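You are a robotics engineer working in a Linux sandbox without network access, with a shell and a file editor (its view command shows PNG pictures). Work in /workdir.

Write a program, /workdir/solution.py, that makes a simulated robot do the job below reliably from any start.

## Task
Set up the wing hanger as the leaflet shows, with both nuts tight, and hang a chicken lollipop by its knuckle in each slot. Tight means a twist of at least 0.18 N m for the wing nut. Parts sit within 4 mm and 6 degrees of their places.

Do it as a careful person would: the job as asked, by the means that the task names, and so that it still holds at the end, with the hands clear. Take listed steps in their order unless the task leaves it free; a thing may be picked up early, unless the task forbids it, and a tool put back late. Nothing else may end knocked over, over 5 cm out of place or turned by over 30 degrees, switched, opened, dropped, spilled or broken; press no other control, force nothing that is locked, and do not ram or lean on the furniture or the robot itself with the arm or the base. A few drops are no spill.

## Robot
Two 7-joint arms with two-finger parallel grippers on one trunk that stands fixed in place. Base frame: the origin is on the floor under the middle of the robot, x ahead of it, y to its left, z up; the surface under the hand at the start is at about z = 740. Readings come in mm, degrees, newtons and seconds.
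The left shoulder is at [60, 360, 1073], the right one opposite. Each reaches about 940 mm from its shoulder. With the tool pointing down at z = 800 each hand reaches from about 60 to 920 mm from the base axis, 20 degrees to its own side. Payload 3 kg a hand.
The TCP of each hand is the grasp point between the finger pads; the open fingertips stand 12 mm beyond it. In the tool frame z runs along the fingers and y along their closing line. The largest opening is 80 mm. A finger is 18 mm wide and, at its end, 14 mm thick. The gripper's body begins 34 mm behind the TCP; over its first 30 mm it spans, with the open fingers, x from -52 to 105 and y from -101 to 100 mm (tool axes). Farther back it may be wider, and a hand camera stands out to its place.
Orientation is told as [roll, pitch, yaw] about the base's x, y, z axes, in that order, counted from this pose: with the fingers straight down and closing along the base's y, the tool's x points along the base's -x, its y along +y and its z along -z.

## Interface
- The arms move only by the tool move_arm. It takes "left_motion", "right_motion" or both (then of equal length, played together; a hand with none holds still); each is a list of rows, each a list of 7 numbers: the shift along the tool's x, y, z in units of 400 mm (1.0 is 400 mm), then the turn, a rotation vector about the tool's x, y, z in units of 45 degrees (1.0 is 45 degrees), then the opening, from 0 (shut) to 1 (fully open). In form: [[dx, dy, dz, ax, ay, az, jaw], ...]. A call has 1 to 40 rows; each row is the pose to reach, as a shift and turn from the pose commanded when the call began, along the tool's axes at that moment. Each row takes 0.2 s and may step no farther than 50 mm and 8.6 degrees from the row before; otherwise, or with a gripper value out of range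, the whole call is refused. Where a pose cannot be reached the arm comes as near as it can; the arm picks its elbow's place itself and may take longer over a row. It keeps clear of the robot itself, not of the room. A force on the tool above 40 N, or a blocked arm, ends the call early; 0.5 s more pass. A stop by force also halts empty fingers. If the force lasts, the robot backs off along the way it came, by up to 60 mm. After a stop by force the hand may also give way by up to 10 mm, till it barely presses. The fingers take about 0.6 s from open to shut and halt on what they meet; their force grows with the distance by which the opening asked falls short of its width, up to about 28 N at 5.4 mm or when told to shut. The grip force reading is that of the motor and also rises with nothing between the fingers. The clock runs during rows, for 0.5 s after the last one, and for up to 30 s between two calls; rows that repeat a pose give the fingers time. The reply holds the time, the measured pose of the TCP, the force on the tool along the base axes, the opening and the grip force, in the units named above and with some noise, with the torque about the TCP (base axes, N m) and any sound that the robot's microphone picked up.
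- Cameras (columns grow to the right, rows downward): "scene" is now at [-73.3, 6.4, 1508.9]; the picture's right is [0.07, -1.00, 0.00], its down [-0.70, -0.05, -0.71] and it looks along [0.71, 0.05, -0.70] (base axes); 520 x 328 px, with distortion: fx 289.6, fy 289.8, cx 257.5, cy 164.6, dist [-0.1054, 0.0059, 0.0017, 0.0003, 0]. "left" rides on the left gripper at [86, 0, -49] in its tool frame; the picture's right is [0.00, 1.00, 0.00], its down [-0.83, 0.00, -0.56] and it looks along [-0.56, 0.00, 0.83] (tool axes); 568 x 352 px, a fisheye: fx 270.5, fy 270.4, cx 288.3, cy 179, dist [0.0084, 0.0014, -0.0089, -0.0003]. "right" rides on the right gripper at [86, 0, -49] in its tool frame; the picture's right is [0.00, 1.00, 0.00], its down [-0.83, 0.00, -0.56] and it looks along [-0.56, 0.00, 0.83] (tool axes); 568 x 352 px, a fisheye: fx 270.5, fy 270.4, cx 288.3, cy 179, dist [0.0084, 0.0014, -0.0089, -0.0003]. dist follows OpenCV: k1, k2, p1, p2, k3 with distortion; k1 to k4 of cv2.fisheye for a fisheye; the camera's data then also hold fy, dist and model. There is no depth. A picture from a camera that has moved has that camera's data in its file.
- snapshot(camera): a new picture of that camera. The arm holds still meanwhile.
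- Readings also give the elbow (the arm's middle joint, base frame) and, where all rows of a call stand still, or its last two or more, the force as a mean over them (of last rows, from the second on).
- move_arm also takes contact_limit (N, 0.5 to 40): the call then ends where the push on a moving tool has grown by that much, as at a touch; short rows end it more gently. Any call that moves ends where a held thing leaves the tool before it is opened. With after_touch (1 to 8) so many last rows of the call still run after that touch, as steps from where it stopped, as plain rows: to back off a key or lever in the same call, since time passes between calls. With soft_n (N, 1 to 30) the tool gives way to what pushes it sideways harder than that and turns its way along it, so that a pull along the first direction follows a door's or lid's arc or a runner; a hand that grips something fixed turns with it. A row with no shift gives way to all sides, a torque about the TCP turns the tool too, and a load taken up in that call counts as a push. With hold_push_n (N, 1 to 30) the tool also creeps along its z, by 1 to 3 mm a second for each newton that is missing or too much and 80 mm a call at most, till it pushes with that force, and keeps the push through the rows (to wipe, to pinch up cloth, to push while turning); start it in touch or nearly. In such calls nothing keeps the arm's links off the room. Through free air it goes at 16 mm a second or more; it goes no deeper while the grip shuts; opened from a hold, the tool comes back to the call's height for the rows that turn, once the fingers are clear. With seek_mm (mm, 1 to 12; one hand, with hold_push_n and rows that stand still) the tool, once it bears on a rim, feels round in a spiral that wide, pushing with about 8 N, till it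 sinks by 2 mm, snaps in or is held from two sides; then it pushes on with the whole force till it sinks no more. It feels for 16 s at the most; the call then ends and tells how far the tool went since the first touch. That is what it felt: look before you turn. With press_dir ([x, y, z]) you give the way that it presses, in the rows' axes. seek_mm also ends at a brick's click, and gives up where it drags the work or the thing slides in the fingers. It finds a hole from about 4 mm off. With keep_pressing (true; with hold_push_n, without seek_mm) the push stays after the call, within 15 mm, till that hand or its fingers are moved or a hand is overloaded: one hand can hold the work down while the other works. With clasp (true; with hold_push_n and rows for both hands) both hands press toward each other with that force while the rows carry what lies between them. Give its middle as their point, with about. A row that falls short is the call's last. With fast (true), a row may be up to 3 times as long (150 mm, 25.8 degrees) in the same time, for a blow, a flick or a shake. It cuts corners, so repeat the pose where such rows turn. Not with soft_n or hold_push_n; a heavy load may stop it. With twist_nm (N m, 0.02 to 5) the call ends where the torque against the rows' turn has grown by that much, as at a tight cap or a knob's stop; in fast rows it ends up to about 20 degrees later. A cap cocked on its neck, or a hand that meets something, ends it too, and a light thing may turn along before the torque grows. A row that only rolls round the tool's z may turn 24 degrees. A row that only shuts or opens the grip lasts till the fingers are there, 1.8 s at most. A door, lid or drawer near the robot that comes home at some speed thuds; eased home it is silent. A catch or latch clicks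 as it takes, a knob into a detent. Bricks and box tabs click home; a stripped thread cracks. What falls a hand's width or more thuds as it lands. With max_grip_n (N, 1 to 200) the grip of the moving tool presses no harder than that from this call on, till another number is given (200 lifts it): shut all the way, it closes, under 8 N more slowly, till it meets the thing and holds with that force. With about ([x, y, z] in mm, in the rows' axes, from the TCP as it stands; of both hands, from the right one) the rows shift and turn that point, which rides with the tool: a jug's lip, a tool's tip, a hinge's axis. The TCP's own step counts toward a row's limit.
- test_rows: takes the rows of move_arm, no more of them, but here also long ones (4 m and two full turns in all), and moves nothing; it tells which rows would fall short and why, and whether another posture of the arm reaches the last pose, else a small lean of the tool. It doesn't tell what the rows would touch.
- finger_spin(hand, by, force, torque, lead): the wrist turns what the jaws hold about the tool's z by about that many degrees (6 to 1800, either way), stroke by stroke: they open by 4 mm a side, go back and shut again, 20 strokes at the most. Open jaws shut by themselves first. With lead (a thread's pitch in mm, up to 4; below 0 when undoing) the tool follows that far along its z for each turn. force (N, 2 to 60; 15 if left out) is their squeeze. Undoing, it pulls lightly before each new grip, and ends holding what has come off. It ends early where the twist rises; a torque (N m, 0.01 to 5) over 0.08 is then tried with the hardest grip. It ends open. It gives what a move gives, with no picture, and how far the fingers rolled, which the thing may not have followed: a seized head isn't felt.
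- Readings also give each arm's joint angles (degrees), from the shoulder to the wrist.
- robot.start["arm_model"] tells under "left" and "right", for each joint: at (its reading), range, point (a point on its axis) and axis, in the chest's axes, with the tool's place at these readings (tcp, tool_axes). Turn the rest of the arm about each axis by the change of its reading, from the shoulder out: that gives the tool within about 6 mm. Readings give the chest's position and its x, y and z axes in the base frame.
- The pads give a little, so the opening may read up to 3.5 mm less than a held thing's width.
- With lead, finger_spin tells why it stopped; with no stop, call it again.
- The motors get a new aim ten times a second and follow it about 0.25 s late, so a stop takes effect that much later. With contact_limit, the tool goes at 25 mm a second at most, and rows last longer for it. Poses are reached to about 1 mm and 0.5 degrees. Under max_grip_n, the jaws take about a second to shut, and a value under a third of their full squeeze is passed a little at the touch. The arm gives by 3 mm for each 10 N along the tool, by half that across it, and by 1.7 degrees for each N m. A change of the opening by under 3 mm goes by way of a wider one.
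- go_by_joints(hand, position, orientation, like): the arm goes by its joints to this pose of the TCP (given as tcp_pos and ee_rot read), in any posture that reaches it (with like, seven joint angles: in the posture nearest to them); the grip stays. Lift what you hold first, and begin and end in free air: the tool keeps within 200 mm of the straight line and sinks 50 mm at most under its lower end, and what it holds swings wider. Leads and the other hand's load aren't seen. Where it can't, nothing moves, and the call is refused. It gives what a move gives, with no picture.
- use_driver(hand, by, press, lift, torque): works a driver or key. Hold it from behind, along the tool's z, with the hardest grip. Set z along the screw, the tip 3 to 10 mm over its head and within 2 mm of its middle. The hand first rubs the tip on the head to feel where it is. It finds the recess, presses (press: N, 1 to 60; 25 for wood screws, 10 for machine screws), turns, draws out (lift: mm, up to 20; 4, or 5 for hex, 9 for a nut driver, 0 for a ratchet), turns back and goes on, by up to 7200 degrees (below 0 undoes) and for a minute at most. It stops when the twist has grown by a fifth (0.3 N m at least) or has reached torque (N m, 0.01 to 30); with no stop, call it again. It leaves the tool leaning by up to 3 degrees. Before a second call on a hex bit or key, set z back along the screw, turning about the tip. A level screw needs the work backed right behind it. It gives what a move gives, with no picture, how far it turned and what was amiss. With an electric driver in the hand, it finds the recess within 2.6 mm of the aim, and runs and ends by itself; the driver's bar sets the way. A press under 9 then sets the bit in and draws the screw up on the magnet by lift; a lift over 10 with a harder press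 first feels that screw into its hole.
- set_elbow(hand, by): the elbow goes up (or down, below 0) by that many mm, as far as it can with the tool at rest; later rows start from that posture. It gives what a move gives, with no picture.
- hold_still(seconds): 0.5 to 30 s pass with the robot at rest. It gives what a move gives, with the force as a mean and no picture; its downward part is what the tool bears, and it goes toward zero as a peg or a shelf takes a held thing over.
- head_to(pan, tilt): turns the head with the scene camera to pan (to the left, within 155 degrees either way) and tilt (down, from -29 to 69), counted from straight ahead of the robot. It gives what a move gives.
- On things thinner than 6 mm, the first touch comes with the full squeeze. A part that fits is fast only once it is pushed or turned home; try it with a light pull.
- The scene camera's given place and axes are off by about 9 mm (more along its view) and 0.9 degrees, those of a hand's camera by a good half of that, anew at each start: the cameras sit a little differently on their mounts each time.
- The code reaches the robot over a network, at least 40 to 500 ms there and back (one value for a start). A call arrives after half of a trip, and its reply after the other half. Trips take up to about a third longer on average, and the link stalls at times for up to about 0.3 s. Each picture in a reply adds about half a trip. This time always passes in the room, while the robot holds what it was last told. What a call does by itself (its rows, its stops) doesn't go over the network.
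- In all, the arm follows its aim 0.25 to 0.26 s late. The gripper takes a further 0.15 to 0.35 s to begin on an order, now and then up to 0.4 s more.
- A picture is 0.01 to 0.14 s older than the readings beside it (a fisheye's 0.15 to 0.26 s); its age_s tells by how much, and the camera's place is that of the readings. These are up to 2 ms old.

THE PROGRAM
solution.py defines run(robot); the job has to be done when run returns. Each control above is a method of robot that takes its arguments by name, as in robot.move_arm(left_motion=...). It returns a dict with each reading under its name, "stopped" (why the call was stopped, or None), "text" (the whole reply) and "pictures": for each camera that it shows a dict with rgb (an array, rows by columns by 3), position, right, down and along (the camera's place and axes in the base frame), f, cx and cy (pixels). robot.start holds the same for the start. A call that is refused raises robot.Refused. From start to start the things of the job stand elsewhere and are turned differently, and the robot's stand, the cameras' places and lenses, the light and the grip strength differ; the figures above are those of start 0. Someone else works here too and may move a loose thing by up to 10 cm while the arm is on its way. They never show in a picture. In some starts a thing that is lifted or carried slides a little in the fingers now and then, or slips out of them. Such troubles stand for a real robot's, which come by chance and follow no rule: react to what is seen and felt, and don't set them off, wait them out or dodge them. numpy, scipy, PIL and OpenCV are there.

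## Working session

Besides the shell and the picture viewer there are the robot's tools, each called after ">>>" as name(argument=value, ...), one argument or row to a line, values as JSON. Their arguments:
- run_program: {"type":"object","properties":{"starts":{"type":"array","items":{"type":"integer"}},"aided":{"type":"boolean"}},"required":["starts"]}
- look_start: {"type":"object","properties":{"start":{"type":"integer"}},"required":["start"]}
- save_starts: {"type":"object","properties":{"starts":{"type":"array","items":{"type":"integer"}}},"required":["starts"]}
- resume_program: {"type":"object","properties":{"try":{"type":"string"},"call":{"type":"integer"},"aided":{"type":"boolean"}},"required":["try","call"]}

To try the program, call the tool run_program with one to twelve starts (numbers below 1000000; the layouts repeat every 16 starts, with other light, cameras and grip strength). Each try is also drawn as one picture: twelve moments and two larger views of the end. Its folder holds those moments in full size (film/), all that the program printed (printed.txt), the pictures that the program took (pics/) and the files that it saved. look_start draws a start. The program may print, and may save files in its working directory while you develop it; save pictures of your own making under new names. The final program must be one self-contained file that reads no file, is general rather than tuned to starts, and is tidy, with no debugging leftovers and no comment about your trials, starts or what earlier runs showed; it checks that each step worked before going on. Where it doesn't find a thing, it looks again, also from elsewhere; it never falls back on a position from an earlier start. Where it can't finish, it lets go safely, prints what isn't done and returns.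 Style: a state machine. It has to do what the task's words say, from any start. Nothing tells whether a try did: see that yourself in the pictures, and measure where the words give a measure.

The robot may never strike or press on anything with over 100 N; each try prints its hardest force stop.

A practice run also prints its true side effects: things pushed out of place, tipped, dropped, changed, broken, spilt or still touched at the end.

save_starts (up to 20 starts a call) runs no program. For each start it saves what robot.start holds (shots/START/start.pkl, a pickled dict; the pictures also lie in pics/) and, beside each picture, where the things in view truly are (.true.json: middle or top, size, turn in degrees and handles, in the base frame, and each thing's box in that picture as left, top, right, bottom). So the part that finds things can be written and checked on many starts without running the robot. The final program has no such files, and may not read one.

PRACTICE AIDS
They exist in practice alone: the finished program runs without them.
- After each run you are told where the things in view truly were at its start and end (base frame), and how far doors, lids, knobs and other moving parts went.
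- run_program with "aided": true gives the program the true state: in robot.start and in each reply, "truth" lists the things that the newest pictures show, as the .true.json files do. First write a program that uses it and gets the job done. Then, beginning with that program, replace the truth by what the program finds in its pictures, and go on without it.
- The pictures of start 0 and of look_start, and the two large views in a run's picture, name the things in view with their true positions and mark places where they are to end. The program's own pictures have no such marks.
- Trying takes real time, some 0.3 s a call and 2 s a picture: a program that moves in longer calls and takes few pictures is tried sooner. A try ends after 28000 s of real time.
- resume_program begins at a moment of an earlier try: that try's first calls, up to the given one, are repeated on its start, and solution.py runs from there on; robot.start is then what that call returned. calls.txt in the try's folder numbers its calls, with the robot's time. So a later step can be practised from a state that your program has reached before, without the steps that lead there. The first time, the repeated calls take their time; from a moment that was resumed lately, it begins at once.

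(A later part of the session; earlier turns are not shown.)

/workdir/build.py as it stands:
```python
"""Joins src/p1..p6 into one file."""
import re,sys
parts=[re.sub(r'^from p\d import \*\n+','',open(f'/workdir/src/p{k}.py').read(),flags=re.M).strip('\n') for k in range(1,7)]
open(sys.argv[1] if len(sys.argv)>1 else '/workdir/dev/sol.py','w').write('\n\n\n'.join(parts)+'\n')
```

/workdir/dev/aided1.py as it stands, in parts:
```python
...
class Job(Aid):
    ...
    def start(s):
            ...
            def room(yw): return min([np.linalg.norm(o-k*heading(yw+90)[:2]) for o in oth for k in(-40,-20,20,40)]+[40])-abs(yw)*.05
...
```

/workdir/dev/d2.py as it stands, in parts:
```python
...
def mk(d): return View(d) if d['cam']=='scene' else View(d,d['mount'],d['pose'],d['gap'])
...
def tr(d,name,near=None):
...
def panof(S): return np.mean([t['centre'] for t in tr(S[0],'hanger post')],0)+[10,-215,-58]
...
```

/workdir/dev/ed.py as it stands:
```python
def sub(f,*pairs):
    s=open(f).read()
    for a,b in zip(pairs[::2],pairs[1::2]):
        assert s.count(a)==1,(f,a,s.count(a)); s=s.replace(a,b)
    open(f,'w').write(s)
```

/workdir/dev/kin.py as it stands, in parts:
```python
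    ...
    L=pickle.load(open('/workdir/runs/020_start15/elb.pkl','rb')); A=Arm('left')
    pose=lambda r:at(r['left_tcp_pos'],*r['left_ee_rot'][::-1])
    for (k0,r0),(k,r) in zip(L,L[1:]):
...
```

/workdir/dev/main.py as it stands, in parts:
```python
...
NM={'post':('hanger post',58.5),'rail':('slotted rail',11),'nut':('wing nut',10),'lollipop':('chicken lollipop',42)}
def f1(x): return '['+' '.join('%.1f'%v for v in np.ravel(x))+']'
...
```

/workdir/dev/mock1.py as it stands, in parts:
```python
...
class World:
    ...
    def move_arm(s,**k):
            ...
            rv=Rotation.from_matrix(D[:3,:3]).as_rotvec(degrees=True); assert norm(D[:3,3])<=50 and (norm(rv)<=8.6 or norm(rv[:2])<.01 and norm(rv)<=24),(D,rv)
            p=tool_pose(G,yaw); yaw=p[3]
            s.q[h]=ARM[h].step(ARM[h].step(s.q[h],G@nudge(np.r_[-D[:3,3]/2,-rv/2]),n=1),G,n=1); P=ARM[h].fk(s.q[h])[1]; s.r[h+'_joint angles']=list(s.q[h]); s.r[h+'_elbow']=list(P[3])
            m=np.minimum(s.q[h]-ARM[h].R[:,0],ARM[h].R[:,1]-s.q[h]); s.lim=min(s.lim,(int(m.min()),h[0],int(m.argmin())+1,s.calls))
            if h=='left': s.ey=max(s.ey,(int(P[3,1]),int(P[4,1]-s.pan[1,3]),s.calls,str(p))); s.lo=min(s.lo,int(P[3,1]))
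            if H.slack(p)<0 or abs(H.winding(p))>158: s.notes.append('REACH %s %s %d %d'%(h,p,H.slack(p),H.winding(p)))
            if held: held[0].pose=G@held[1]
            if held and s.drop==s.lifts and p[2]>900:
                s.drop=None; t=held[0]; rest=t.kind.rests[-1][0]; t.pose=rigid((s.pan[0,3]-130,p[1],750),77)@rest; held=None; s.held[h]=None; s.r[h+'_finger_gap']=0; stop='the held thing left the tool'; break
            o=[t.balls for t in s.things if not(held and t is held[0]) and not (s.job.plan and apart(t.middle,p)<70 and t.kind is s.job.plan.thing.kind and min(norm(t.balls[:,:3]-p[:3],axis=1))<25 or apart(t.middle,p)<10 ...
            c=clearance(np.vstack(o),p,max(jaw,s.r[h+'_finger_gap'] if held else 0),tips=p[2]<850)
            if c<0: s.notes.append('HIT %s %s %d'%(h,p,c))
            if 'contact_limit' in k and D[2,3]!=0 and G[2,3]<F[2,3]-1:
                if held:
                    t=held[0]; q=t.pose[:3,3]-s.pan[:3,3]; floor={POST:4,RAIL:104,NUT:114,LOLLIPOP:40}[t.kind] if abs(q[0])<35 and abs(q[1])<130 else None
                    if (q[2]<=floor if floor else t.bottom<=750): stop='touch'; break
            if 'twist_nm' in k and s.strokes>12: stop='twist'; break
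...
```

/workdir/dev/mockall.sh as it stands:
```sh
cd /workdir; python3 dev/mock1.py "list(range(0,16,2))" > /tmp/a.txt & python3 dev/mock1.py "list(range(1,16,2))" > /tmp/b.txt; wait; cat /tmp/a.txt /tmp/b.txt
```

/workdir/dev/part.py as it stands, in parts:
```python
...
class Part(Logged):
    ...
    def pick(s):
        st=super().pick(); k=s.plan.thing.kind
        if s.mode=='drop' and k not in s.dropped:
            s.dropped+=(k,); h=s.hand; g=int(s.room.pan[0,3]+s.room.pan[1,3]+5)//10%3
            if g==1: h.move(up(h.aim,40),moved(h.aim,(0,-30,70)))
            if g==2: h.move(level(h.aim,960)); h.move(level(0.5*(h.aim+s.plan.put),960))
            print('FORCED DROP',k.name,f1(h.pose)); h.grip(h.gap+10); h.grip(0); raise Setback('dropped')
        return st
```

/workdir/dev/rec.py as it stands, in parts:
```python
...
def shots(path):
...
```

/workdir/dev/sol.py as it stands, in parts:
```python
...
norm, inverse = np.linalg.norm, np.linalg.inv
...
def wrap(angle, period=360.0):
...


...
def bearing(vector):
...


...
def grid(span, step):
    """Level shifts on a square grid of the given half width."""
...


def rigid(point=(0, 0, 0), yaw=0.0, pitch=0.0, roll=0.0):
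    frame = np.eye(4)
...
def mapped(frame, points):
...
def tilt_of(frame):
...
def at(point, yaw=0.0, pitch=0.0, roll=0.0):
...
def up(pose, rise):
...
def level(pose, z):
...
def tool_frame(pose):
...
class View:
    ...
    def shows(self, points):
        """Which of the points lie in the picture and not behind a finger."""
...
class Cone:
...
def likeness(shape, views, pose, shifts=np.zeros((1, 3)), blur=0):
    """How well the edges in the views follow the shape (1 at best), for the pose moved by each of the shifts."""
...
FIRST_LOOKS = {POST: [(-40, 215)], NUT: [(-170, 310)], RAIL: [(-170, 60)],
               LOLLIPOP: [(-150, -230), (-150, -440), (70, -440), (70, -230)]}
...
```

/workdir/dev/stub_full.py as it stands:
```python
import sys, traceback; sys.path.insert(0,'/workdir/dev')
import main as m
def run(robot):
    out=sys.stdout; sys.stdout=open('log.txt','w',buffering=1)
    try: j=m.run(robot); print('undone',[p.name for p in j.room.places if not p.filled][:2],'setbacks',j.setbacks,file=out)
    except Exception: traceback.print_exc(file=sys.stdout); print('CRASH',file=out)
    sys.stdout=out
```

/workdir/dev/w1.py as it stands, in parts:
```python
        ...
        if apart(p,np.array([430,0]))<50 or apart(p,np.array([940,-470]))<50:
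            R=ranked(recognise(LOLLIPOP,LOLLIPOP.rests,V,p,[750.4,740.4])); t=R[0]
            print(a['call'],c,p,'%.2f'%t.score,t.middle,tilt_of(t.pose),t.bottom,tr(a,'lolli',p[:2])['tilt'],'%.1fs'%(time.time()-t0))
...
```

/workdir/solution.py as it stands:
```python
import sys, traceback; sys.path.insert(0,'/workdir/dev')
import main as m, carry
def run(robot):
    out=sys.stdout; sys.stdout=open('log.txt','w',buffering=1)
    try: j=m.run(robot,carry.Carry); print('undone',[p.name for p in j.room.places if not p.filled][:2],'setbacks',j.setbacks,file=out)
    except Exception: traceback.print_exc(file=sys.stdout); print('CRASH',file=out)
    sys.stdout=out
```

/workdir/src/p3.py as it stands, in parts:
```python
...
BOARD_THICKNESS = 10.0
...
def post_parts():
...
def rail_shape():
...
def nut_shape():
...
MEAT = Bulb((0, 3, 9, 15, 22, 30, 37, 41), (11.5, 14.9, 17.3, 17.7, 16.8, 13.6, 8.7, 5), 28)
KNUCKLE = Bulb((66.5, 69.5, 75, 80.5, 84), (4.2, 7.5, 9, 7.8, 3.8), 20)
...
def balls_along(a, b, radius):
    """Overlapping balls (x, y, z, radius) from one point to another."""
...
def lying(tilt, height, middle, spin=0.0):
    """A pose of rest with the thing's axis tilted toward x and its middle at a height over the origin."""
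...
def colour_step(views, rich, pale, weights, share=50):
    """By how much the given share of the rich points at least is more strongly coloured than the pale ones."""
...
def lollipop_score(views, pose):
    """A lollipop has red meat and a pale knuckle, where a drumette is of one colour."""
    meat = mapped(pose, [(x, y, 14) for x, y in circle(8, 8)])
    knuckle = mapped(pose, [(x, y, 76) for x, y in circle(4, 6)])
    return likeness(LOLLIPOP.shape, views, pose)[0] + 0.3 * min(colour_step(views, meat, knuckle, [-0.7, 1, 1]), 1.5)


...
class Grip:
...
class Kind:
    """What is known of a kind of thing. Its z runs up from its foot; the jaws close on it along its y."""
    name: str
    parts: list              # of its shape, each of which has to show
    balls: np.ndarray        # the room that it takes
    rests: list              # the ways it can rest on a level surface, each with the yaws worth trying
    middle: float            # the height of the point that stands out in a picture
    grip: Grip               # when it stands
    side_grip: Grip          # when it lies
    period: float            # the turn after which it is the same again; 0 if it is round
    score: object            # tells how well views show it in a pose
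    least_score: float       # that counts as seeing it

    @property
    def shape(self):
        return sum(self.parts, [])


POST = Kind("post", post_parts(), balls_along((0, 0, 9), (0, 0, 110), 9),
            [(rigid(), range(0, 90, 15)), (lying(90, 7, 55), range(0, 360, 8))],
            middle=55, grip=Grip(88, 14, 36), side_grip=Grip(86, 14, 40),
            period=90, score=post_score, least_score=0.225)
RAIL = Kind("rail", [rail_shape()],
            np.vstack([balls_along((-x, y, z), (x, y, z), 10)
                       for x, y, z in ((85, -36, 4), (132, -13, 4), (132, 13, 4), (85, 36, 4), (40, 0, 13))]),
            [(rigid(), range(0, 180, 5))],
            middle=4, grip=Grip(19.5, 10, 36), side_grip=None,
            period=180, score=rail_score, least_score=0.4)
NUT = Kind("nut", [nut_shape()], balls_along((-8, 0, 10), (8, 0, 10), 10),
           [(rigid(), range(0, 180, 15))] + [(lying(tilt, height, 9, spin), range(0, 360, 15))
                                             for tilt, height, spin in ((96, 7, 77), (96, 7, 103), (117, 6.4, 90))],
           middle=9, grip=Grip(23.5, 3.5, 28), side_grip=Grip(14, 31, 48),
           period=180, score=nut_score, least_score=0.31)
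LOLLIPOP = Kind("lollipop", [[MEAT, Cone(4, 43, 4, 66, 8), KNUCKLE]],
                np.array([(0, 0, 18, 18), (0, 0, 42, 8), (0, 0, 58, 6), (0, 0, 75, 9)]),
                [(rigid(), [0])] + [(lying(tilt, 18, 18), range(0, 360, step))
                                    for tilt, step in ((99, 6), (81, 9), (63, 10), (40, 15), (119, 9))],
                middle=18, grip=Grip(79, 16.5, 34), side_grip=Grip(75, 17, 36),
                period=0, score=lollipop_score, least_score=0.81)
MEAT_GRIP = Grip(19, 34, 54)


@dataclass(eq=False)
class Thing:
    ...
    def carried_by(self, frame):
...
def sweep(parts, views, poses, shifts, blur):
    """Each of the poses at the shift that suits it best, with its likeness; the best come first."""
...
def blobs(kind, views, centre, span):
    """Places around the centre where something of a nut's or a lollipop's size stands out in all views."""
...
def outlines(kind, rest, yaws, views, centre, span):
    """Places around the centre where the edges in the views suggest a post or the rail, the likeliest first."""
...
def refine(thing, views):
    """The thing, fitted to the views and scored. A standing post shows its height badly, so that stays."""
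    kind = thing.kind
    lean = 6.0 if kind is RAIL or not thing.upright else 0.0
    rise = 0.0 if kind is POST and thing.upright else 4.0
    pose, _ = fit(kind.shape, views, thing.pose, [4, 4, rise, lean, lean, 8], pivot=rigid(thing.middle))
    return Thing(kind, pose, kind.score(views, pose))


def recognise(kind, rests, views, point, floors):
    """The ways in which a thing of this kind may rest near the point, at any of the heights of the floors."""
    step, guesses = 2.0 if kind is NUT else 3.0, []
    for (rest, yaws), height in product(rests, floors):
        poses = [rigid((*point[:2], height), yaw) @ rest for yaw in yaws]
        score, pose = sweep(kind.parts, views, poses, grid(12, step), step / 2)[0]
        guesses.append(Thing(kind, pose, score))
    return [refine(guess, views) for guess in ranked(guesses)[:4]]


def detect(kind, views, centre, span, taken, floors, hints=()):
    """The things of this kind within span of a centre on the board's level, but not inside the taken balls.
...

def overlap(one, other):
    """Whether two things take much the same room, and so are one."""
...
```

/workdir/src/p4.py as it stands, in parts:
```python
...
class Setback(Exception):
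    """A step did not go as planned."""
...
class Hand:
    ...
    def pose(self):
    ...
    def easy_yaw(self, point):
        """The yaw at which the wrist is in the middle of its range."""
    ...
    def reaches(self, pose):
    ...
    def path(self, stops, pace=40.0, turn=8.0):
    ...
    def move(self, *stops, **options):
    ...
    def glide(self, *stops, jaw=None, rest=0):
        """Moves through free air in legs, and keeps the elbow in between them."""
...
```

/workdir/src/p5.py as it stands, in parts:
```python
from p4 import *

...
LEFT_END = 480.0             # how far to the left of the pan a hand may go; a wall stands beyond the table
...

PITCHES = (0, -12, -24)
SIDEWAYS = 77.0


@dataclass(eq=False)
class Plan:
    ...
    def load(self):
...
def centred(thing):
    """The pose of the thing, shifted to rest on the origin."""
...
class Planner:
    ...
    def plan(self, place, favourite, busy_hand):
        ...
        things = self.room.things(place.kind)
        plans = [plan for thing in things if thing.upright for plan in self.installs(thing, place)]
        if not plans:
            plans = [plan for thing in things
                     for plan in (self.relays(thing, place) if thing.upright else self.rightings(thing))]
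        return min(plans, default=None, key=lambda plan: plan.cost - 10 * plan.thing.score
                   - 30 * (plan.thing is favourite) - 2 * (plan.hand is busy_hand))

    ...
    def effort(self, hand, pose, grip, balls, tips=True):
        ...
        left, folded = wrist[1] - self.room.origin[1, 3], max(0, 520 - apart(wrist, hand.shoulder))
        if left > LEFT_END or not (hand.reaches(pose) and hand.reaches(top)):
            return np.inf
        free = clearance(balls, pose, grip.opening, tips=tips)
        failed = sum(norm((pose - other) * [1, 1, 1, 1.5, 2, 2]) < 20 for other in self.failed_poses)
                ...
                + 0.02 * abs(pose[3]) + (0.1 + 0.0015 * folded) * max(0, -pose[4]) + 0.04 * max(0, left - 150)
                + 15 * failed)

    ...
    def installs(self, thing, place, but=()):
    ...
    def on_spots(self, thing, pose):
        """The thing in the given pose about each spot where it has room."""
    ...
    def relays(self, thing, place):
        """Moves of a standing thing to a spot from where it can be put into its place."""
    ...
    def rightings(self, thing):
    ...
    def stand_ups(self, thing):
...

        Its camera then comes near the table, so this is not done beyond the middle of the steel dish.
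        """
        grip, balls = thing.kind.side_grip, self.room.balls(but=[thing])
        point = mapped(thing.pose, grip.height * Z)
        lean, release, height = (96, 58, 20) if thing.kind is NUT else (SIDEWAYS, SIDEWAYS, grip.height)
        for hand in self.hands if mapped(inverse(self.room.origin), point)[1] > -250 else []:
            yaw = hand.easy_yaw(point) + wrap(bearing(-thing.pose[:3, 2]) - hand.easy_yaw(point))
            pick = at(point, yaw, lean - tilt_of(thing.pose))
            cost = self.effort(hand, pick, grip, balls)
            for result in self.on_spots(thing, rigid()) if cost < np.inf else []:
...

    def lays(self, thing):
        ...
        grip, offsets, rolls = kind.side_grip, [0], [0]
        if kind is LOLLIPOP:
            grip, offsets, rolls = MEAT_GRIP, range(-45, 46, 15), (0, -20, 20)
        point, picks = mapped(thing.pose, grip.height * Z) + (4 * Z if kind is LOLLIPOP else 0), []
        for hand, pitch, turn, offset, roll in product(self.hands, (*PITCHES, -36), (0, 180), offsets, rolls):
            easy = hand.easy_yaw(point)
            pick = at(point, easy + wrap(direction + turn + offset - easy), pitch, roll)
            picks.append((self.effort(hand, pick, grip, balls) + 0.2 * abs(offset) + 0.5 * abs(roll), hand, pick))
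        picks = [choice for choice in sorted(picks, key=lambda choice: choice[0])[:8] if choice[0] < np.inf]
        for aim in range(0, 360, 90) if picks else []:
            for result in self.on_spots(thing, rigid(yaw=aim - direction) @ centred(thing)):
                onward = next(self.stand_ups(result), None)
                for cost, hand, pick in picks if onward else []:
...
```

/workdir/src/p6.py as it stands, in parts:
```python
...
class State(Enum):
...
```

```bash
cd /workdir; python3 - <<'E'
import sys; sys.path.insert(0,'dev')
from ed import sub
sub('src/p5.py','''PITCHES = (0, -12, -24)
SIDEWAYS = 77.0
''','''PITCHES = (0, -12, -24)
LEANS = (77, 60, 40)         # of the fingers against the axis of a thing that they set upright
BODY_CORNERS = [(x, y, z) for x, z in ((-45, -34), (-52, -48), (88, -48), (105, -60)) for y in (-101, 101)]
''',
'''        plans = [plan for thing in things if thing.upright for plan in self.installs(thing, place)]
        if not plans:
            plans = [plan for thing in things
                     for plan in (self.relays(thing, place) if thing.upright else self.rightings(thing))]
''','''        steep = [thing for thing in things if tilt_of(thing.pose) < 50]
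        plans = [plan for thing in steep for plan in self.installs(thing, place)]
        if not plans:
            plans = [plan for thing in steep for plan in self.relays(thing, place)]
            plans += [plan for thing in things if not thing.upright for plan in self.rightings(thing)]
''',
'''        if left > LEFT_END or not (hand.reaches(pose) and hand.reaches(top)):
            return np.inf
''','''        lowest = mapped(tool_frame(pose), BODY_CORNERS)[:, 2].min() - self.room.board
        if left > LEFT_END or lowest < -6 or pose[4] < -37 or abs(pose[5]) > 22:
            return np.inf
        if not (hand.reaches(pose) and hand.reaches(top)):
            return np.inf
''',
'''                + 15 * failed)''','''                + 0.5 * abs(pose[5]) + 15 * failed)''',
'''        lean, release, height = (96, 58, 20) if thing.kind is NUT else (SIDEWAYS, SIDEWAYS, grip.height)
        for hand in self.hands if mapped(inverse(self.room.origin), point)[1] > -250 else []:
            yaw = hand.easy_yaw(point) + wrap(bearing(-thing.pose[:3, 2]) - hand.easy_yaw(point))
            pick = at(point, yaw, lean - tilt_of(thing.pose))
''','''        ways = [(lean - tilt, lean, grip.height) for lean in LEANS if -28 < lean - tilt < 20]
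        if thing.kind is NUT:
            ways = [(max(82 - tilt, -24), 58, 20)]
        hands = self.hands if mapped(inverse(self.room.origin), point)[1] > -250 else []
        for hand, (pitch, release, height) in product(hands, ways):
            pick = at(point, hand.easy_yaw(point) + wrap(bearing(-thing.pose[:3, 2]) - hand.easy_yaw(point)), pitch)
''',
'''        point = mapped(thing.pose, grip.height * Z)
        ways''','''        point, tilt = mapped(thing.pose, grip.height * Z), tilt_of(thing.pose)
        ways''',
'''        Its camera then comes near the table, so this is not done beyond the middle of the steel dish.
''','''        Its camera then comes near the table, so this is not done beyond the middle of the steel dish.
        A nut is too low for the whole turn; it is let go leaning, and tips onto its foot.
''',
'''        if kind is LOLLIPOP:
            grip, offsets, rolls = MEAT_GRIP, range(-45, 46, 15), (0, -20, 20)
''','''        if kind is LOLLIPOP:
            grip, offsets, rolls = MEAT_GRIP, range(-45, 46, 15), (0, -20, 20)
            balls = np.vstack([balls, thing.balls[-1]])
''',
''' + 0.2 * abs(offset) + 0.5 * abs(roll), hand, pick))''',''' + 0.2 * abs(offset), hand, pick))''',
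'''        for aim in range(0, 360, 90) if picks else []:
            for result in self.on_spots(thing, rigid(yaw=aim - direction) @ centred(thing)):
''','''        flat = rigid(pitch=tilt_of(kind.rests[1][0]) - tilt_of(thing.pose)) @ rigid(yaw=-direction)
        for aim in range(0, 360, 90) if picks else []:
            for result in self.on_spots(thing, centred(thing.carried_by(rigid(yaw=aim) @ flat))):
''')
sub('src/p3.py','''    lean = 6.0 if kind is RAIL or not thing.upright else 0.0
''','''    lean = 6.0 if kind is RAIL or not thing.upright else 0.0
''')
E
python3 build.py; sed -i 's/^from p4 import \*/from sol import */; s#^import sys,glob,time,pickle,os; sys.path\[:0\]=\[./workdir/src.,./workdir/dev.\]#import sys,glob,time,pickle,os; sys.path[:0]=["/workdir/dev"]#' dev/d2.py; head -3 dev/d2.py; python3 dev/w1.py
cat > dev/w2.py <<'E'
"""Lollipop detection on all saved survey/examine pairs with the current code."""
from d3 import *
import itertools
out=[]
for run in sys.argv[1:]:
    S=shots(run); pan=panof(S) if tr(S[0],'hanger post') else None
    D=[d for d in S if d['tag'].startswith('survey')][-8:]+[d for d in S if d['tag'].startswith('examine the lolli')][::1]
    for a,b in list(zip(D[::2],D[1::2]))[:8]:
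        V=[mk(a),mk(b)]; c=(a['pose'][:3]+b['pose'][:3])/2+[18,0,0]; c[2]=750.4; t0=time.time(); sv=a['tag'].startswith('survey')
        least=LOLLIPOP.least_score; LOLLIPOP.least_score=0.6
        F=detect(LOLLIPOP,V,c,170 if sv else 95,np.array([[0,0,0,1.]]),lambda p:[750.4,740.4]); LOLLIPOP.least_score=least
        for t in F:
            m=mapped(t.pose,42*Z); T=min(tr(a,'lolli')+tr(b,'lolli'),key=lambda q:norm(m-q['centre'])); e=norm(m-T['centre'])
            if e>3.5 or abs(tilt_of(t.pose)-T['tilt'])>6 or t.score<.85: print(run[-8:],a['tag'][:4],a['call'],'%.2f err %.1f tilt %d/%d'%(t.score,e,tilt_of(t.pose),T['tilt']),t.middle)
        out.append((len(F),time.time()-t0))
print(len(out),np.sum(out,0))
E
python3 dev/w2.py runs/024_start50 runs/024_start52 runs/026_start44 runs/019_start47 > /tmp/a.txt & python3 dev/w2.py runs/024_start61 runs/024_start62 runs/018_start31 runs/018_start8 > /tmp/b.txt; wait; cat /tmp/a.txt /tmp/b.txt
```

```text
import sys,glob,time,pickle,os; sys.path[:0]=["/workdir/dev"]
from sol import *
from rec import shots
626 [481.4  25.1 750.4] [430.4   1.1 764.4] 1.11 [427.5   1.9 758.1] 124.25275018117006 717.0242727701254 124 2.8s
655 [ 848.  -437.9  750.4] [ 941.  -476.9  764.4] 0.99 [ 947.6 -480.2  754.5] 87.30720958092111 736.4613474785496 99 2.9s
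683 [502.2 -83.  750.4] [430.2   1.  764.4] 1.10 [426.8   1.7 757.8] 125.01848761334774 716.0756033452224 124 3.1s
697 [502.8 137.1 750.4] [430.8   5.1 764.4] 1.10 [427.4   1.9 759.1] 125.28210725023905 717.2125342686692 124 2.7s
_start50 surv 78 1.07 err 4.0 tilt 0/0 [ 656.6 -350.1  768.9]
_start50 surv 82 1.03 err 1.9 tilt 105/99 [ 610.9 -489.6  761.6]
_start50 surv 86 0.86 err 163.7 tilt 42/99 [ 750.5 -547.7  758.5]
_start50 surv 86 0.78 err 179.8 tilt 77/99 [ 783.4 -606.4  766.4]
_start50 surv 86 0.70 err 148.9 tilt 80/99 [ 789.3 -486.5  757.5]
_start52 surv 83 1.04 err 1.5 tilt 92/99 [ 600.8 -529.7  755.5]
_start52 surv 88 0.83 err 197.2 tilt 40/0 [ 800.7 -598.8  758.8]
_start52 surv 88 0.72 err 152.8 tilt 89/0 [ 843.9 -536.4  751.6]
_start52 surv 88 0.66 err 240.5 tilt 80/99 [ 839.2 -661.7  759.5]
_start44 surv 73 0.85 err 139.0 tilt 41/99 [ 650.9 -497.6  758.2]
_start44 surv 73 0.75 err 179.9 tilt 82/99 [ 689.5 -561.9  758.3]
_start44 surv 73 0.73 err 121.1 tilt 81/99 [ 688.3 -436.4  758. ]
_start44 exam 81 1.03 err 2.3 tilt 92/99 [ 538.4 -401.7  754.4]
_start47 surv 58 0.84 err 221.1 tilt 38/0 [ 750.9 -398.3  758.9]
_start47 surv 58 0.78 err 179.4 tilt 81/0 [ 788.9 -336.5  758.5]
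_start47 surv 58 0.73 err 284.5 tilt 81/0 [ 789.9 -461.6  759. ]
31 [ 89.  246.9]
_start61 surv 82 0.85 err 46.0 tilt 97/0 [ 683.9 -411.7  760.4]
_start61 surv 86 1.08 err 1.3 tilt 92/99 [ 581.6 -495.4  754.7]
_start61 surv 90 0.85 err 131.4 tilt 61/0 [ 800.8 -547.8  758.5]
_start61 surv 90 0.70 err 83.0 tilt 81/0 [ 838.6 -486.4  758.6]
_start61 surv 90 0.66 err 185.9 tilt 79/0 [ 833.3 -605.7  767.9]
_start62 surv 80 0.93 err 13.6 tilt 0/0 [ 659.6 -386.4  766.5]
_start62 surv 88 0.84 err 148.3 tilt 79/0 [ 750.9 -498.8  760.3]
_start62 surv 88 0.83 err 182.3 tilt 81/0 [ 783.5 -556.4  766.8]
_start62 surv 88 0.75 err 85.9 tilt 81/0 [ 788.8 -436.7  758.3]Traceback (most recent call last):
  File "/workdir/dev/w2.py", line 6, in <module>
    S=shots(run); pan=panof(S) if tr(S[0],'hanger post') else None
                                     ~^^^
IndexError: list index out of range
```

```bash
cd /workdir; python3 - <<'E'
import sys; sys.path.insert(0,'dev')
from ed import sub
s=open('src/p3.py').read()
a=s.index('POST = Kind("post"'); b=s.index('MEAT_GRIP = ')
s=s[:a]+'''POST = Kind("post", post_parts(), balls_along((0, 0, 9), (0, 0, 110), 9),
            rests=[(rigid(), range(0, 90, 15))],
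            odd_rests=[(lying(90, 7, 55), range(0, 360, 8))],
            middle=55, grip=Grip(88, 14, 36), side_grip=Grip(86, 14, 40), lying_tilt=90,
            period=90, score=post_score, least_score=0.225)
RAIL = Kind("rail", [rail_shape()],
            np.vstack([balls_along((-x, y, z), (x, y, z), 10)
                       for x, y, z in ((85, -36, 4), (132, -13, 4), (132, 13, 4), (85, 36, 4), (40, 0, 13))]),
            rests=[(rigid(), range(0, 180, 5))],
            odd_rests=[],
            middle=4, grip=Grip(19.5, 10, 36), side_grip=None, lying_tilt=0,
            period=180, score=rail_score, least_score=0.4)
NUT = Kind("nut", [nut_shape()], balls_along((-8, 0, 10), (8, 0, 10), 10),
           rests=[(rigid(), range(0, 180, 15))] + [(lying(tilt, 7, 9, spin), range(0, 360, 15))
                                                   for tilt, spin in ((96, 77), (96, 103), (117, 90))],
           odd_rests=[],
           middle=9, grip=Grip(23.5, 3.5, 28), side_grip=Grip(14, 31, 48), lying_tilt=96,
           period=180, score=nut_score, least_score=0.31)
LOLLIPOP = Kind("lollipop", [[MEAT, Cone(4, 43, 4, 66, 8), KNUCKLE]],
                np.array([(0, 0, 18, 18), (0, 0, 42, 8), (0, 0, 58, 6), (0, 0, 75, 9)]),
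                rests=[(rigid(), [0]), (lying(99, 18, 18), range(0, 360, 6))],
                odd_rests=[(lying(tilt, 18, 18), range(0, 360, 9)) for tilt in (40, 63, 81, 119)],
                middle=18, grip=Grip(79, 16.5, 34), side_grip=Grip(75, 17, 36), lying_tilt=99,
                period=0, score=lollipop_score, least_score=0.81)
'''+s[b:]
a=s.index('def recognise('); b=s.index('def overlap(')
s=s[:a]+'''def recognise(kind, groups, views, point, floors):
    """The ways in which a thing may rest near the point; a later group of rests is tried if none is certain yet."""
    step, things = 2.0 if kind is NUT else 3.0, []
    for rests in groups:
        guesses = []
        for (rest, yaws), height in product(rests, floors):
            poses = [rigid((*point[:2], height), yaw) @ rest for yaw in yaws]
            score, pose = sweep(kind.parts, views, poses, grid(12, step), step / 2)[0]
            guesses.append(Thing(kind, pose, score))
        things += [refine(guess, views) for guess in ranked(guesses)[:4]]
        if ranked(things)[0].score > 1.18 * kind.least_score:
            break
    return things


def detect(kind, views, centre, span, taken, floors, hints=()):
    """The things of this kind within span of a centre on the board's level, but not inside the taken balls.

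    floors tells at which heights a thing may rest at a point. Lying posts are sought only where none stands.
    """
    def free(point):
        return (norm(taken[:, :3] - point, axis=1) > taken[:, 3] + 3).all() and all(view.shows(point) for view in views)

    def real(thing):
        resting = thing.middle[2] > centre[2] - BOARD_THICKNESS - 3 and thing.bottom < centre[2] + 14
        return thing.score > kind.least_score and resting and free(thing.middle)

    things = []
    for groups in ([kind.rests], [kind.odd_rests]) if kind is POST else [[kind.rests, kind.odd_rests]]:
        points = (blobs(kind, views, centre, span) if kind in (NUT, LOLLIPOP)
                  else outlines(kind, *groups[0][0], views, centre, span))
        points = [*hints, *filter(free, points)][:5 if kind is RAIL else 10]
        for thing in ranked(sum((recognise(kind, groups, views, point, floors(point)) for point in points), [])):
            if real(thing) and not any(overlap(thing, other) for other in things):
                things.append(thing)
        if things:
            break
    return things


'''+s[b:]
open('src/p3.py','w').write(s)
sub('src/p3.py','''    rests: list              # the ways it can rest on a level surface, each with the yaws worth trying
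''','''    rests: list              # the usual ways in which it rests, each with the yaws worth trying
    odd_rests: list          # the ways in which it may come to rest after a fall
''','''    side_grip: Grip          # when it lies
''','''    side_grip: Grip          # when it lies
    lying_tilt: float        # of its axis when it lies on a level surface
''','''    """A lollipop has red meat and a pale knuckle, where a drumette is of one colour."""
''','''    """A lollipop has red meat and a pale knuckle, where a drumette is of one colour. Mostly it stands or lies flat."""
    odd = np.clip(min(tilt_of(pose), abs(tilt_of(pose) - LOLLIPOP.lying_tilt)) - 3, 0, 10)
''','''    return likeness(LOLLIPOP.shape, views, pose)[0] + 0.3 * min(colour_step(views, meat, knuckle, [-0.7, 1, 1]), 1.5)
''','''    colour = min(colour_step(views, meat, knuckle, [-0.7, 1, 1]), 1.5)
    return likeness(LOLLIPOP.shape, views, pose)[0] + 0.3 * colour - 0.009 * odd
''')
sub('src/p5.py','tilt_of(kind.rests[1][0])','kind.lying_tilt')
sub('dev/mock1.py','t.kind.rests[-1][0]','(t.kind.odd_rests if t.kind is POST else t.kind.rests)[-1][0]')
E
python3 build.py; sed -i 's/LOLLIPOP,LOLLIPOP.rests,V/LOLLIPOP,[LOLLIPOP.rests,LOLLIPOP.odd_rests],V/' dev/w1.py; python3 dev/w1.py
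sed -i 's/; pan=panof(S) if.*$//; s/least=LOLLIPOP.least_score; LOLLIPOP.least_score=0.6/least=LOLLIPOP.least_score/' dev/w2.py
python3 dev/w2.py runs/024_start50 runs/024_start52 runs/026_start44 runs/019_start47 runs/026_start50 > /tmp/a.txt & python3 dev/w2.py runs/024_start61 runs/024_start62 runs/019_start4[0256] > /tmp/b.txt; wait; cat /tmp/a.txt /tmp/b.txt
```

```text
626 [481.4  25.1 750.4] [430.4   1.1 764.4] 1.02 [427.5   1.9 758.1] 124.25275018117006 717.0242727701254 124 3.5s
655 [ 848.  -437.9  750.4] [ 941.  -476.9  764.4] 0.98 [ 946.6 -478.4  758. ] 99.98213761258678 739.1122412894656 99 1.1s
683 [502.2 -83.  750.4] [430.2   1.  764.4] 1.01 [426.8   1.7 757.8] 125.01848761334774 716.0756033452224 124 3.1s
697 [502.8 137.1 750.4] [430.8   5.1 764.4] 1.01 [427.4   1.9 759.1] 125.28210725023905 717.2125342686692 124 3.1s
_start50 surv 78 1.07 err 4.0 tilt 0/0 [ 656.6 -350.1  768.9]
_start52 surv 92 0.83 err 0.4 tilt 0/0 [ 704.1 -329.7  772.1]
39 [100.  200.6]
_start40 surv 62 0.95 err 3.8 tilt 0/3 [ 733.3 -330.1  766.4]
_start42 surv 54 0.83 err 19.7 tilt 0/0 [ 569.  -212.1  758.3]
34 [105.  222.5]
```

```bash
cd /workdir; cat > dev/drop.py <<'E'
"""Dev-only: drops things on purpose to exercise the recovery."""
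import main,json; from main import *
class Drop(Logged):
    def __init__(s,robot):
        super().__init__(robot); s.cfg=json.load(open('/workdir/dev/drop.json')); s.rng=np.random.default_rng(int(abs(np.sum(robot.start['left_tcp_pos'])*10))); s.done={}; s.count=0
    def survey(s):
        keep=dict(FIRST_LOOKS)
        if s.cfg['until']<=5: FIRST_LOOKS.pop(LOLLIPOP)
        try: return super().survey()
        finally: FIRST_LOOKS.update(keep)
    def choose(s):
        P=s.room.places
        if s.cfg.get('skip_nuts') and P[2].filled and not P[3].filled:
            s.room.fixtures+=[t.balls for t in s.room.things(NUT)]; P[3].filled=P[4].filled=True
        if all(p.filled for p in P[:s.cfg['until']]) or s.setbacks>s.cfg.get('most',14): return State.FINISH
        return super().choose()
    def pick(s):
        st=super().pick(); k=s.plan.thing.kind.name; h=s.hand; i=s.room.places.index(s.place)
        if i in s.cfg['drop'] and s.done.get(i,0)<1:
            s.done[i]=1
            if s.rng.random()<s.cfg.get('mid',0.25):
                z=s.room.board+112+s.plan.grip.height; h.move(level(h.aim,z)); f=s.rng.uniform(.2,.7); h.glide(level(h.aim*(1-f)+f*s.plan.put,z))
            else: h.move(up(s.plan.pick,s.rng.uniform(35,110)))
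            print('FORCED DROP',k,f1(h.pose),'lift %.0f'%(h.pose[2]-s.plan.pick[2])); h.grip(h.gap+10); h.grip(0); s.show=k; raise Setback('dropped')
        return st
    def after(s,n):
        super().after(n)
        if n=='recover' and s.room.origin is not None:
            k=s.place.kind; o=s.room.origin[:3,3]
            print('   true',[(f1(np.array(t['centre'])-o),t['yaw'],t['tilt']) for t in s.robot.truth if t['name']==NM[k.name][0] and (t['tilt']>4 or k is not LOLLIPOP)])
            print('   seen',[(f1(mapped(t.pose,NM[k.name][1]*Z)-o),int(tilt_of(t.pose)),round(float(t.score),2)) for t in s.room.things(k) if not t.upright or k is not LOLLIPOP])
E
echo '{"until":2,"drop":[0,1],"most":10}' > dev/drop.json
sed 's/import main as m/import main as m, drop/; s/m.run(robot)/m.run(robot,drop.Drop)/' dev/stub_full.py > solution.py; cp solution.py dev/stub_drop.py
```

```text
(no output)
```

>>> run_program(
  starts=[49,51,54],
  aided=true,
)

```text
start 49: the program ran to its end; ended at 343 s after 181 calls; force stops 0; side effects: none; picture: runs/027_start49/film.png
truly, at the start (base frame, mm): hanger post middle [535.0, 225.0, 808.0], turned -90.0 degrees; hanger post middle [605.0, 225.0, 808.0], turned -90.0 degrees; slotted rail middle [394.0, 15.0, 761.0], turned -97.0 degrees; chicken lollipop middle [465.0, -393.0, 782.0], turned -35.0 degrees; chicken lollipop middle [485.0, -317.0, 796.0], turned -55.0 degrees; chicken lollipop middle [553.0, -300.0, 796.0], turned -90.0 degrees; chicken lollipop middle [623.0, -319.0, 796.0], turned 67.0 degrees; chicken lollipop middle [438.0, -235.0, 796.0], turned -74.0 degrees; chicken lollipop middle [496.0, -210.0, 796.0], turned 170.0 degrees; chicken lollipop middle [548.0, -245.0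, 796.0], turned -87.0 degrees; chicken lollipop middle [569.0, -171.0, 792.0], turned -2.0 degrees; wing nut middle [361.0, 237.0, 760.0], turned -62.0 degrees; wing nut middle [381.0, 292.0, 760.0], turned -83.0 degrees; steel dish middle [520.0, -265.0, 756.0], turned -90.0 degrees; drip pan middle [580.0, 10.0, 766.0], turned -90.0 degrees; yellow prep board middle [520.0, 10.0, 755.0], turned -90.0 degrees
truly, at the end (base frame, mm): hanger post middle [580.0, -115.0, 812.0], turned -90.0 degrees; hanger post middle [579.0, 135.0, 812.0], turned 0.0 degrees; slotted rail middle [394.0, 15.0, 761.0], turned -97.0 degrees; chicken lollipop middle [465.0, -393.0, 782.0], turned -35.0 degrees; chicken lollipop middle [485.0, -317.0, 796.0], turned -55.0 degrees; chicken lollipop middle [553.0, -300.0, 796.0], turned -90.0 degrees; chicken lollipop middle [623.0, -319.0, 796.0], turned 67.0 degrees; chicken lollipop middle [438.0, -235.0, 796.0], turned -74.0 degrees; chicken lollipop middle [496.0, -210.0, 796.0], turned 170.0 degrees; chicken lollipop middle [548.0, -245.0, 796.0], turned -87.0 degrees; chicken lollipop middle [569.0, -171.0, 792.0], turned -2.0 degrees; wing nut middle [361.0, 237.0, 760.0], turned -61.0 degrees; wing nut middle [381.0, 292.0, 760.0], turned -83.0 degrees; steel dish middle [520.0, -265.0, 756.0], turned -90.0 degrees; yellow drumette middle [670.0, -499.0, 759.0], turned -2.0 degrees; brown drumette middle [670.0, -438.0, 758.0], turned -176.0 degrees
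undone ['the rail', 'the right wing nut'] setbacks 2

start 51: the program ran to its end; ended at 307 s after 183 calls; force stops 0; side effects: none; picture: runs/027_start51/film.png
truly, at the start (base frame, mm): hanger post middle [685.0, 225.0, 808.0], turned -90.0 degrees; hanger post middle [755.0, 225.0, 808.0], turned -90.0 degrees; slotted rail middle [580.0, 50.0, 761.0], turned -90.0 degrees; chicken lollipop middle [574.0, -362.0, 792.0], turned -45.0 degrees; chicken lollipop middle [637.0, -300.0, 796.0], turned -90.0 degrees; chicken lollipop middle [715.0, -358.0, 792.0], turned -137.0 degrees; chicken lollipop middle [787.0, -360.0, 792.0], turned -78.0 degrees; chicken lollipop middle [570.0, -230.0, 796.0], turned -90.0 degrees; chicken lollipop middle [599.0, -156.0, 792.0], turned 171.0 degrees; chicken lollipop middle [684.0, -220.0, 796.0], turned 149.0 degrees; chicken lollipop middle [760.0, -272.0, 796.0], turned 150.0 degrees; wing nut middle [536.0, 263.0, 760.0], turned 1.0 degrees; wing nut middle [494.0, 287.0, 750.0], turned -83.0 degrees; yellow prep board middle [670.0, 10.0, 755.0], turned -90.0 degrees; drip pan middle [730.0, 10.0, 766.0], turned -90.0 degrees; steel dish middle [670.0, -265.0, 756.0], turned -90.0 degrees
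truly, at the end (base frame, mm): hanger post middle [731.0, -114.0, 812.0], turned -90.0 degrees; hanger post middle [730.0, 135.0, 812.0], turned -90.0 degrees; slotted rail middle [580.0, 50.0, 761.0], turned -90.0 degrees; chicken lollipop middle [574.0, -362.0, 792.0], turned -45.0 degrees; chicken lollipop middle [637.0, -300.0, 796.0], turned -90.0 degrees; chicken lollipop middle [715.0, -358.0, 792.0], turned -137.0 degrees; chicken lollipop middle [787.0, -360.0, 792.0], turned -78.0 degrees; chicken lollipop middle [570.0, -230.0, 796.0], turned -90.0 degrees; chicken lollipop middle [599.0, -156.0, 792.0], turned 171.0 degrees; chicken lollipop middle [684.0, -220.0, 796.0], turned 149.0 degrees; chicken lollipop middle [760.0, -272.0, 796.0], turned 150.0 degrees; wing nut middle [536.0, 263.0, 760.0], turned 1.0 degrees; wing nut middle [494.0, 287.0, 750.0], turned -83.0 degrees; steel dish middle [670.0, -265.0, 756.0], turned -90.0 degrees
undone ['the rail', 'the right wing nut'] setbacks 2

start 54: the program ran to its end; ended at 1555 s after 538 calls; force stops 0; side effects: none; picture: runs/027_start54/film.png
truly, at the start (base frame, mm): hanger post middle [635.0, 175.0, 808.0], turned -90.0 degrees; hanger post middle [705.0, 175.0, 808.0], turned -90.0 degrees; slotted rail middle [530.0, 0.0, 761.0], turned -90.0 degrees; chicken lollipop middle [441.0, -334.0, 782.0], turned -8.0 degrees; chicken lollipop middle [580.0, -311.0, 796.0], turned 74.0 degrees; chicken lollipop middle [654.0, -350.0, 796.0], turned -90.0 degrees; chicken lollipop middle [721.0, -350.0, 796.0], turned -90.0 degrees; chicken lollipop middle [520.0, -280.0, 796.0], turned -90.0 degrees; chicken lollipop middle [573.0, -221.0, 792.0], turned 109.0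 degrees; chicken lollipop middle [628.0, -212.0, 792.0], turned -80.0 degrees; chicken lollipop middle [721.0, -280.0, 796.0], turned -90.0 degrees; wing nut middle [471.0, 222.0, 760.0], turned -20.0 degrees; wing nut middle [469.0, 333.0, 760.0], turned -89.0 degrees; yellow prep board middle [620.0, -40.0, 755.0], turned -90.0 degrees; drip pan middle [680.0, -40.0, 766.0], turned -90.0 degrees; steel dish middle [620.0, -315.0, 756.0], turned -90.0 degrees
truly, at the end (base frame, mm): hanger post middle [657.0, -67.0, 761.0], turned 94.0 degrees; hanger post middle [681.0, -165.0, 812.0], turned -90.0 degrees; slotted rail middle [530.0, 0.0, 761.0], turned -90.0 degrees; chicken lollipop middle [441.0, -334.0, 782.0], turned -8.0 degrees; chicken lollipop middle [580.0, -311.0, 796.0], turned 74.0 degrees; chicken lollipop middle [654.0, -350.0, 796.0], turned -90.0 degrees; chicken lollipop middle [721.0, -350.0, 796.0], turned -90.0 degrees; chicken lollipop middle [520.0, -280.0, 796.0], turned -90.0 degrees; chicken lollipop middle [573.0, -221.0, 792.0], turned 109.0 degrees; chicken lollipop middle [628.0, -212.0, 792.0], turned -80.0 degrees; chicken lollipop middle [721.0, -280.0, 796.0], turned -90.0 degrees; wing nut middle [471.0, 222.0, 760.0], turned -20.0 degrees; wing nut middle [469.0, 333.0, 760.0], turned -89.0 degrees; steel dish middle [620.0, -315.0, 756.0], turned -90.0 degrees
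undone ['the left post', 'the rail'] setbacks 9
```

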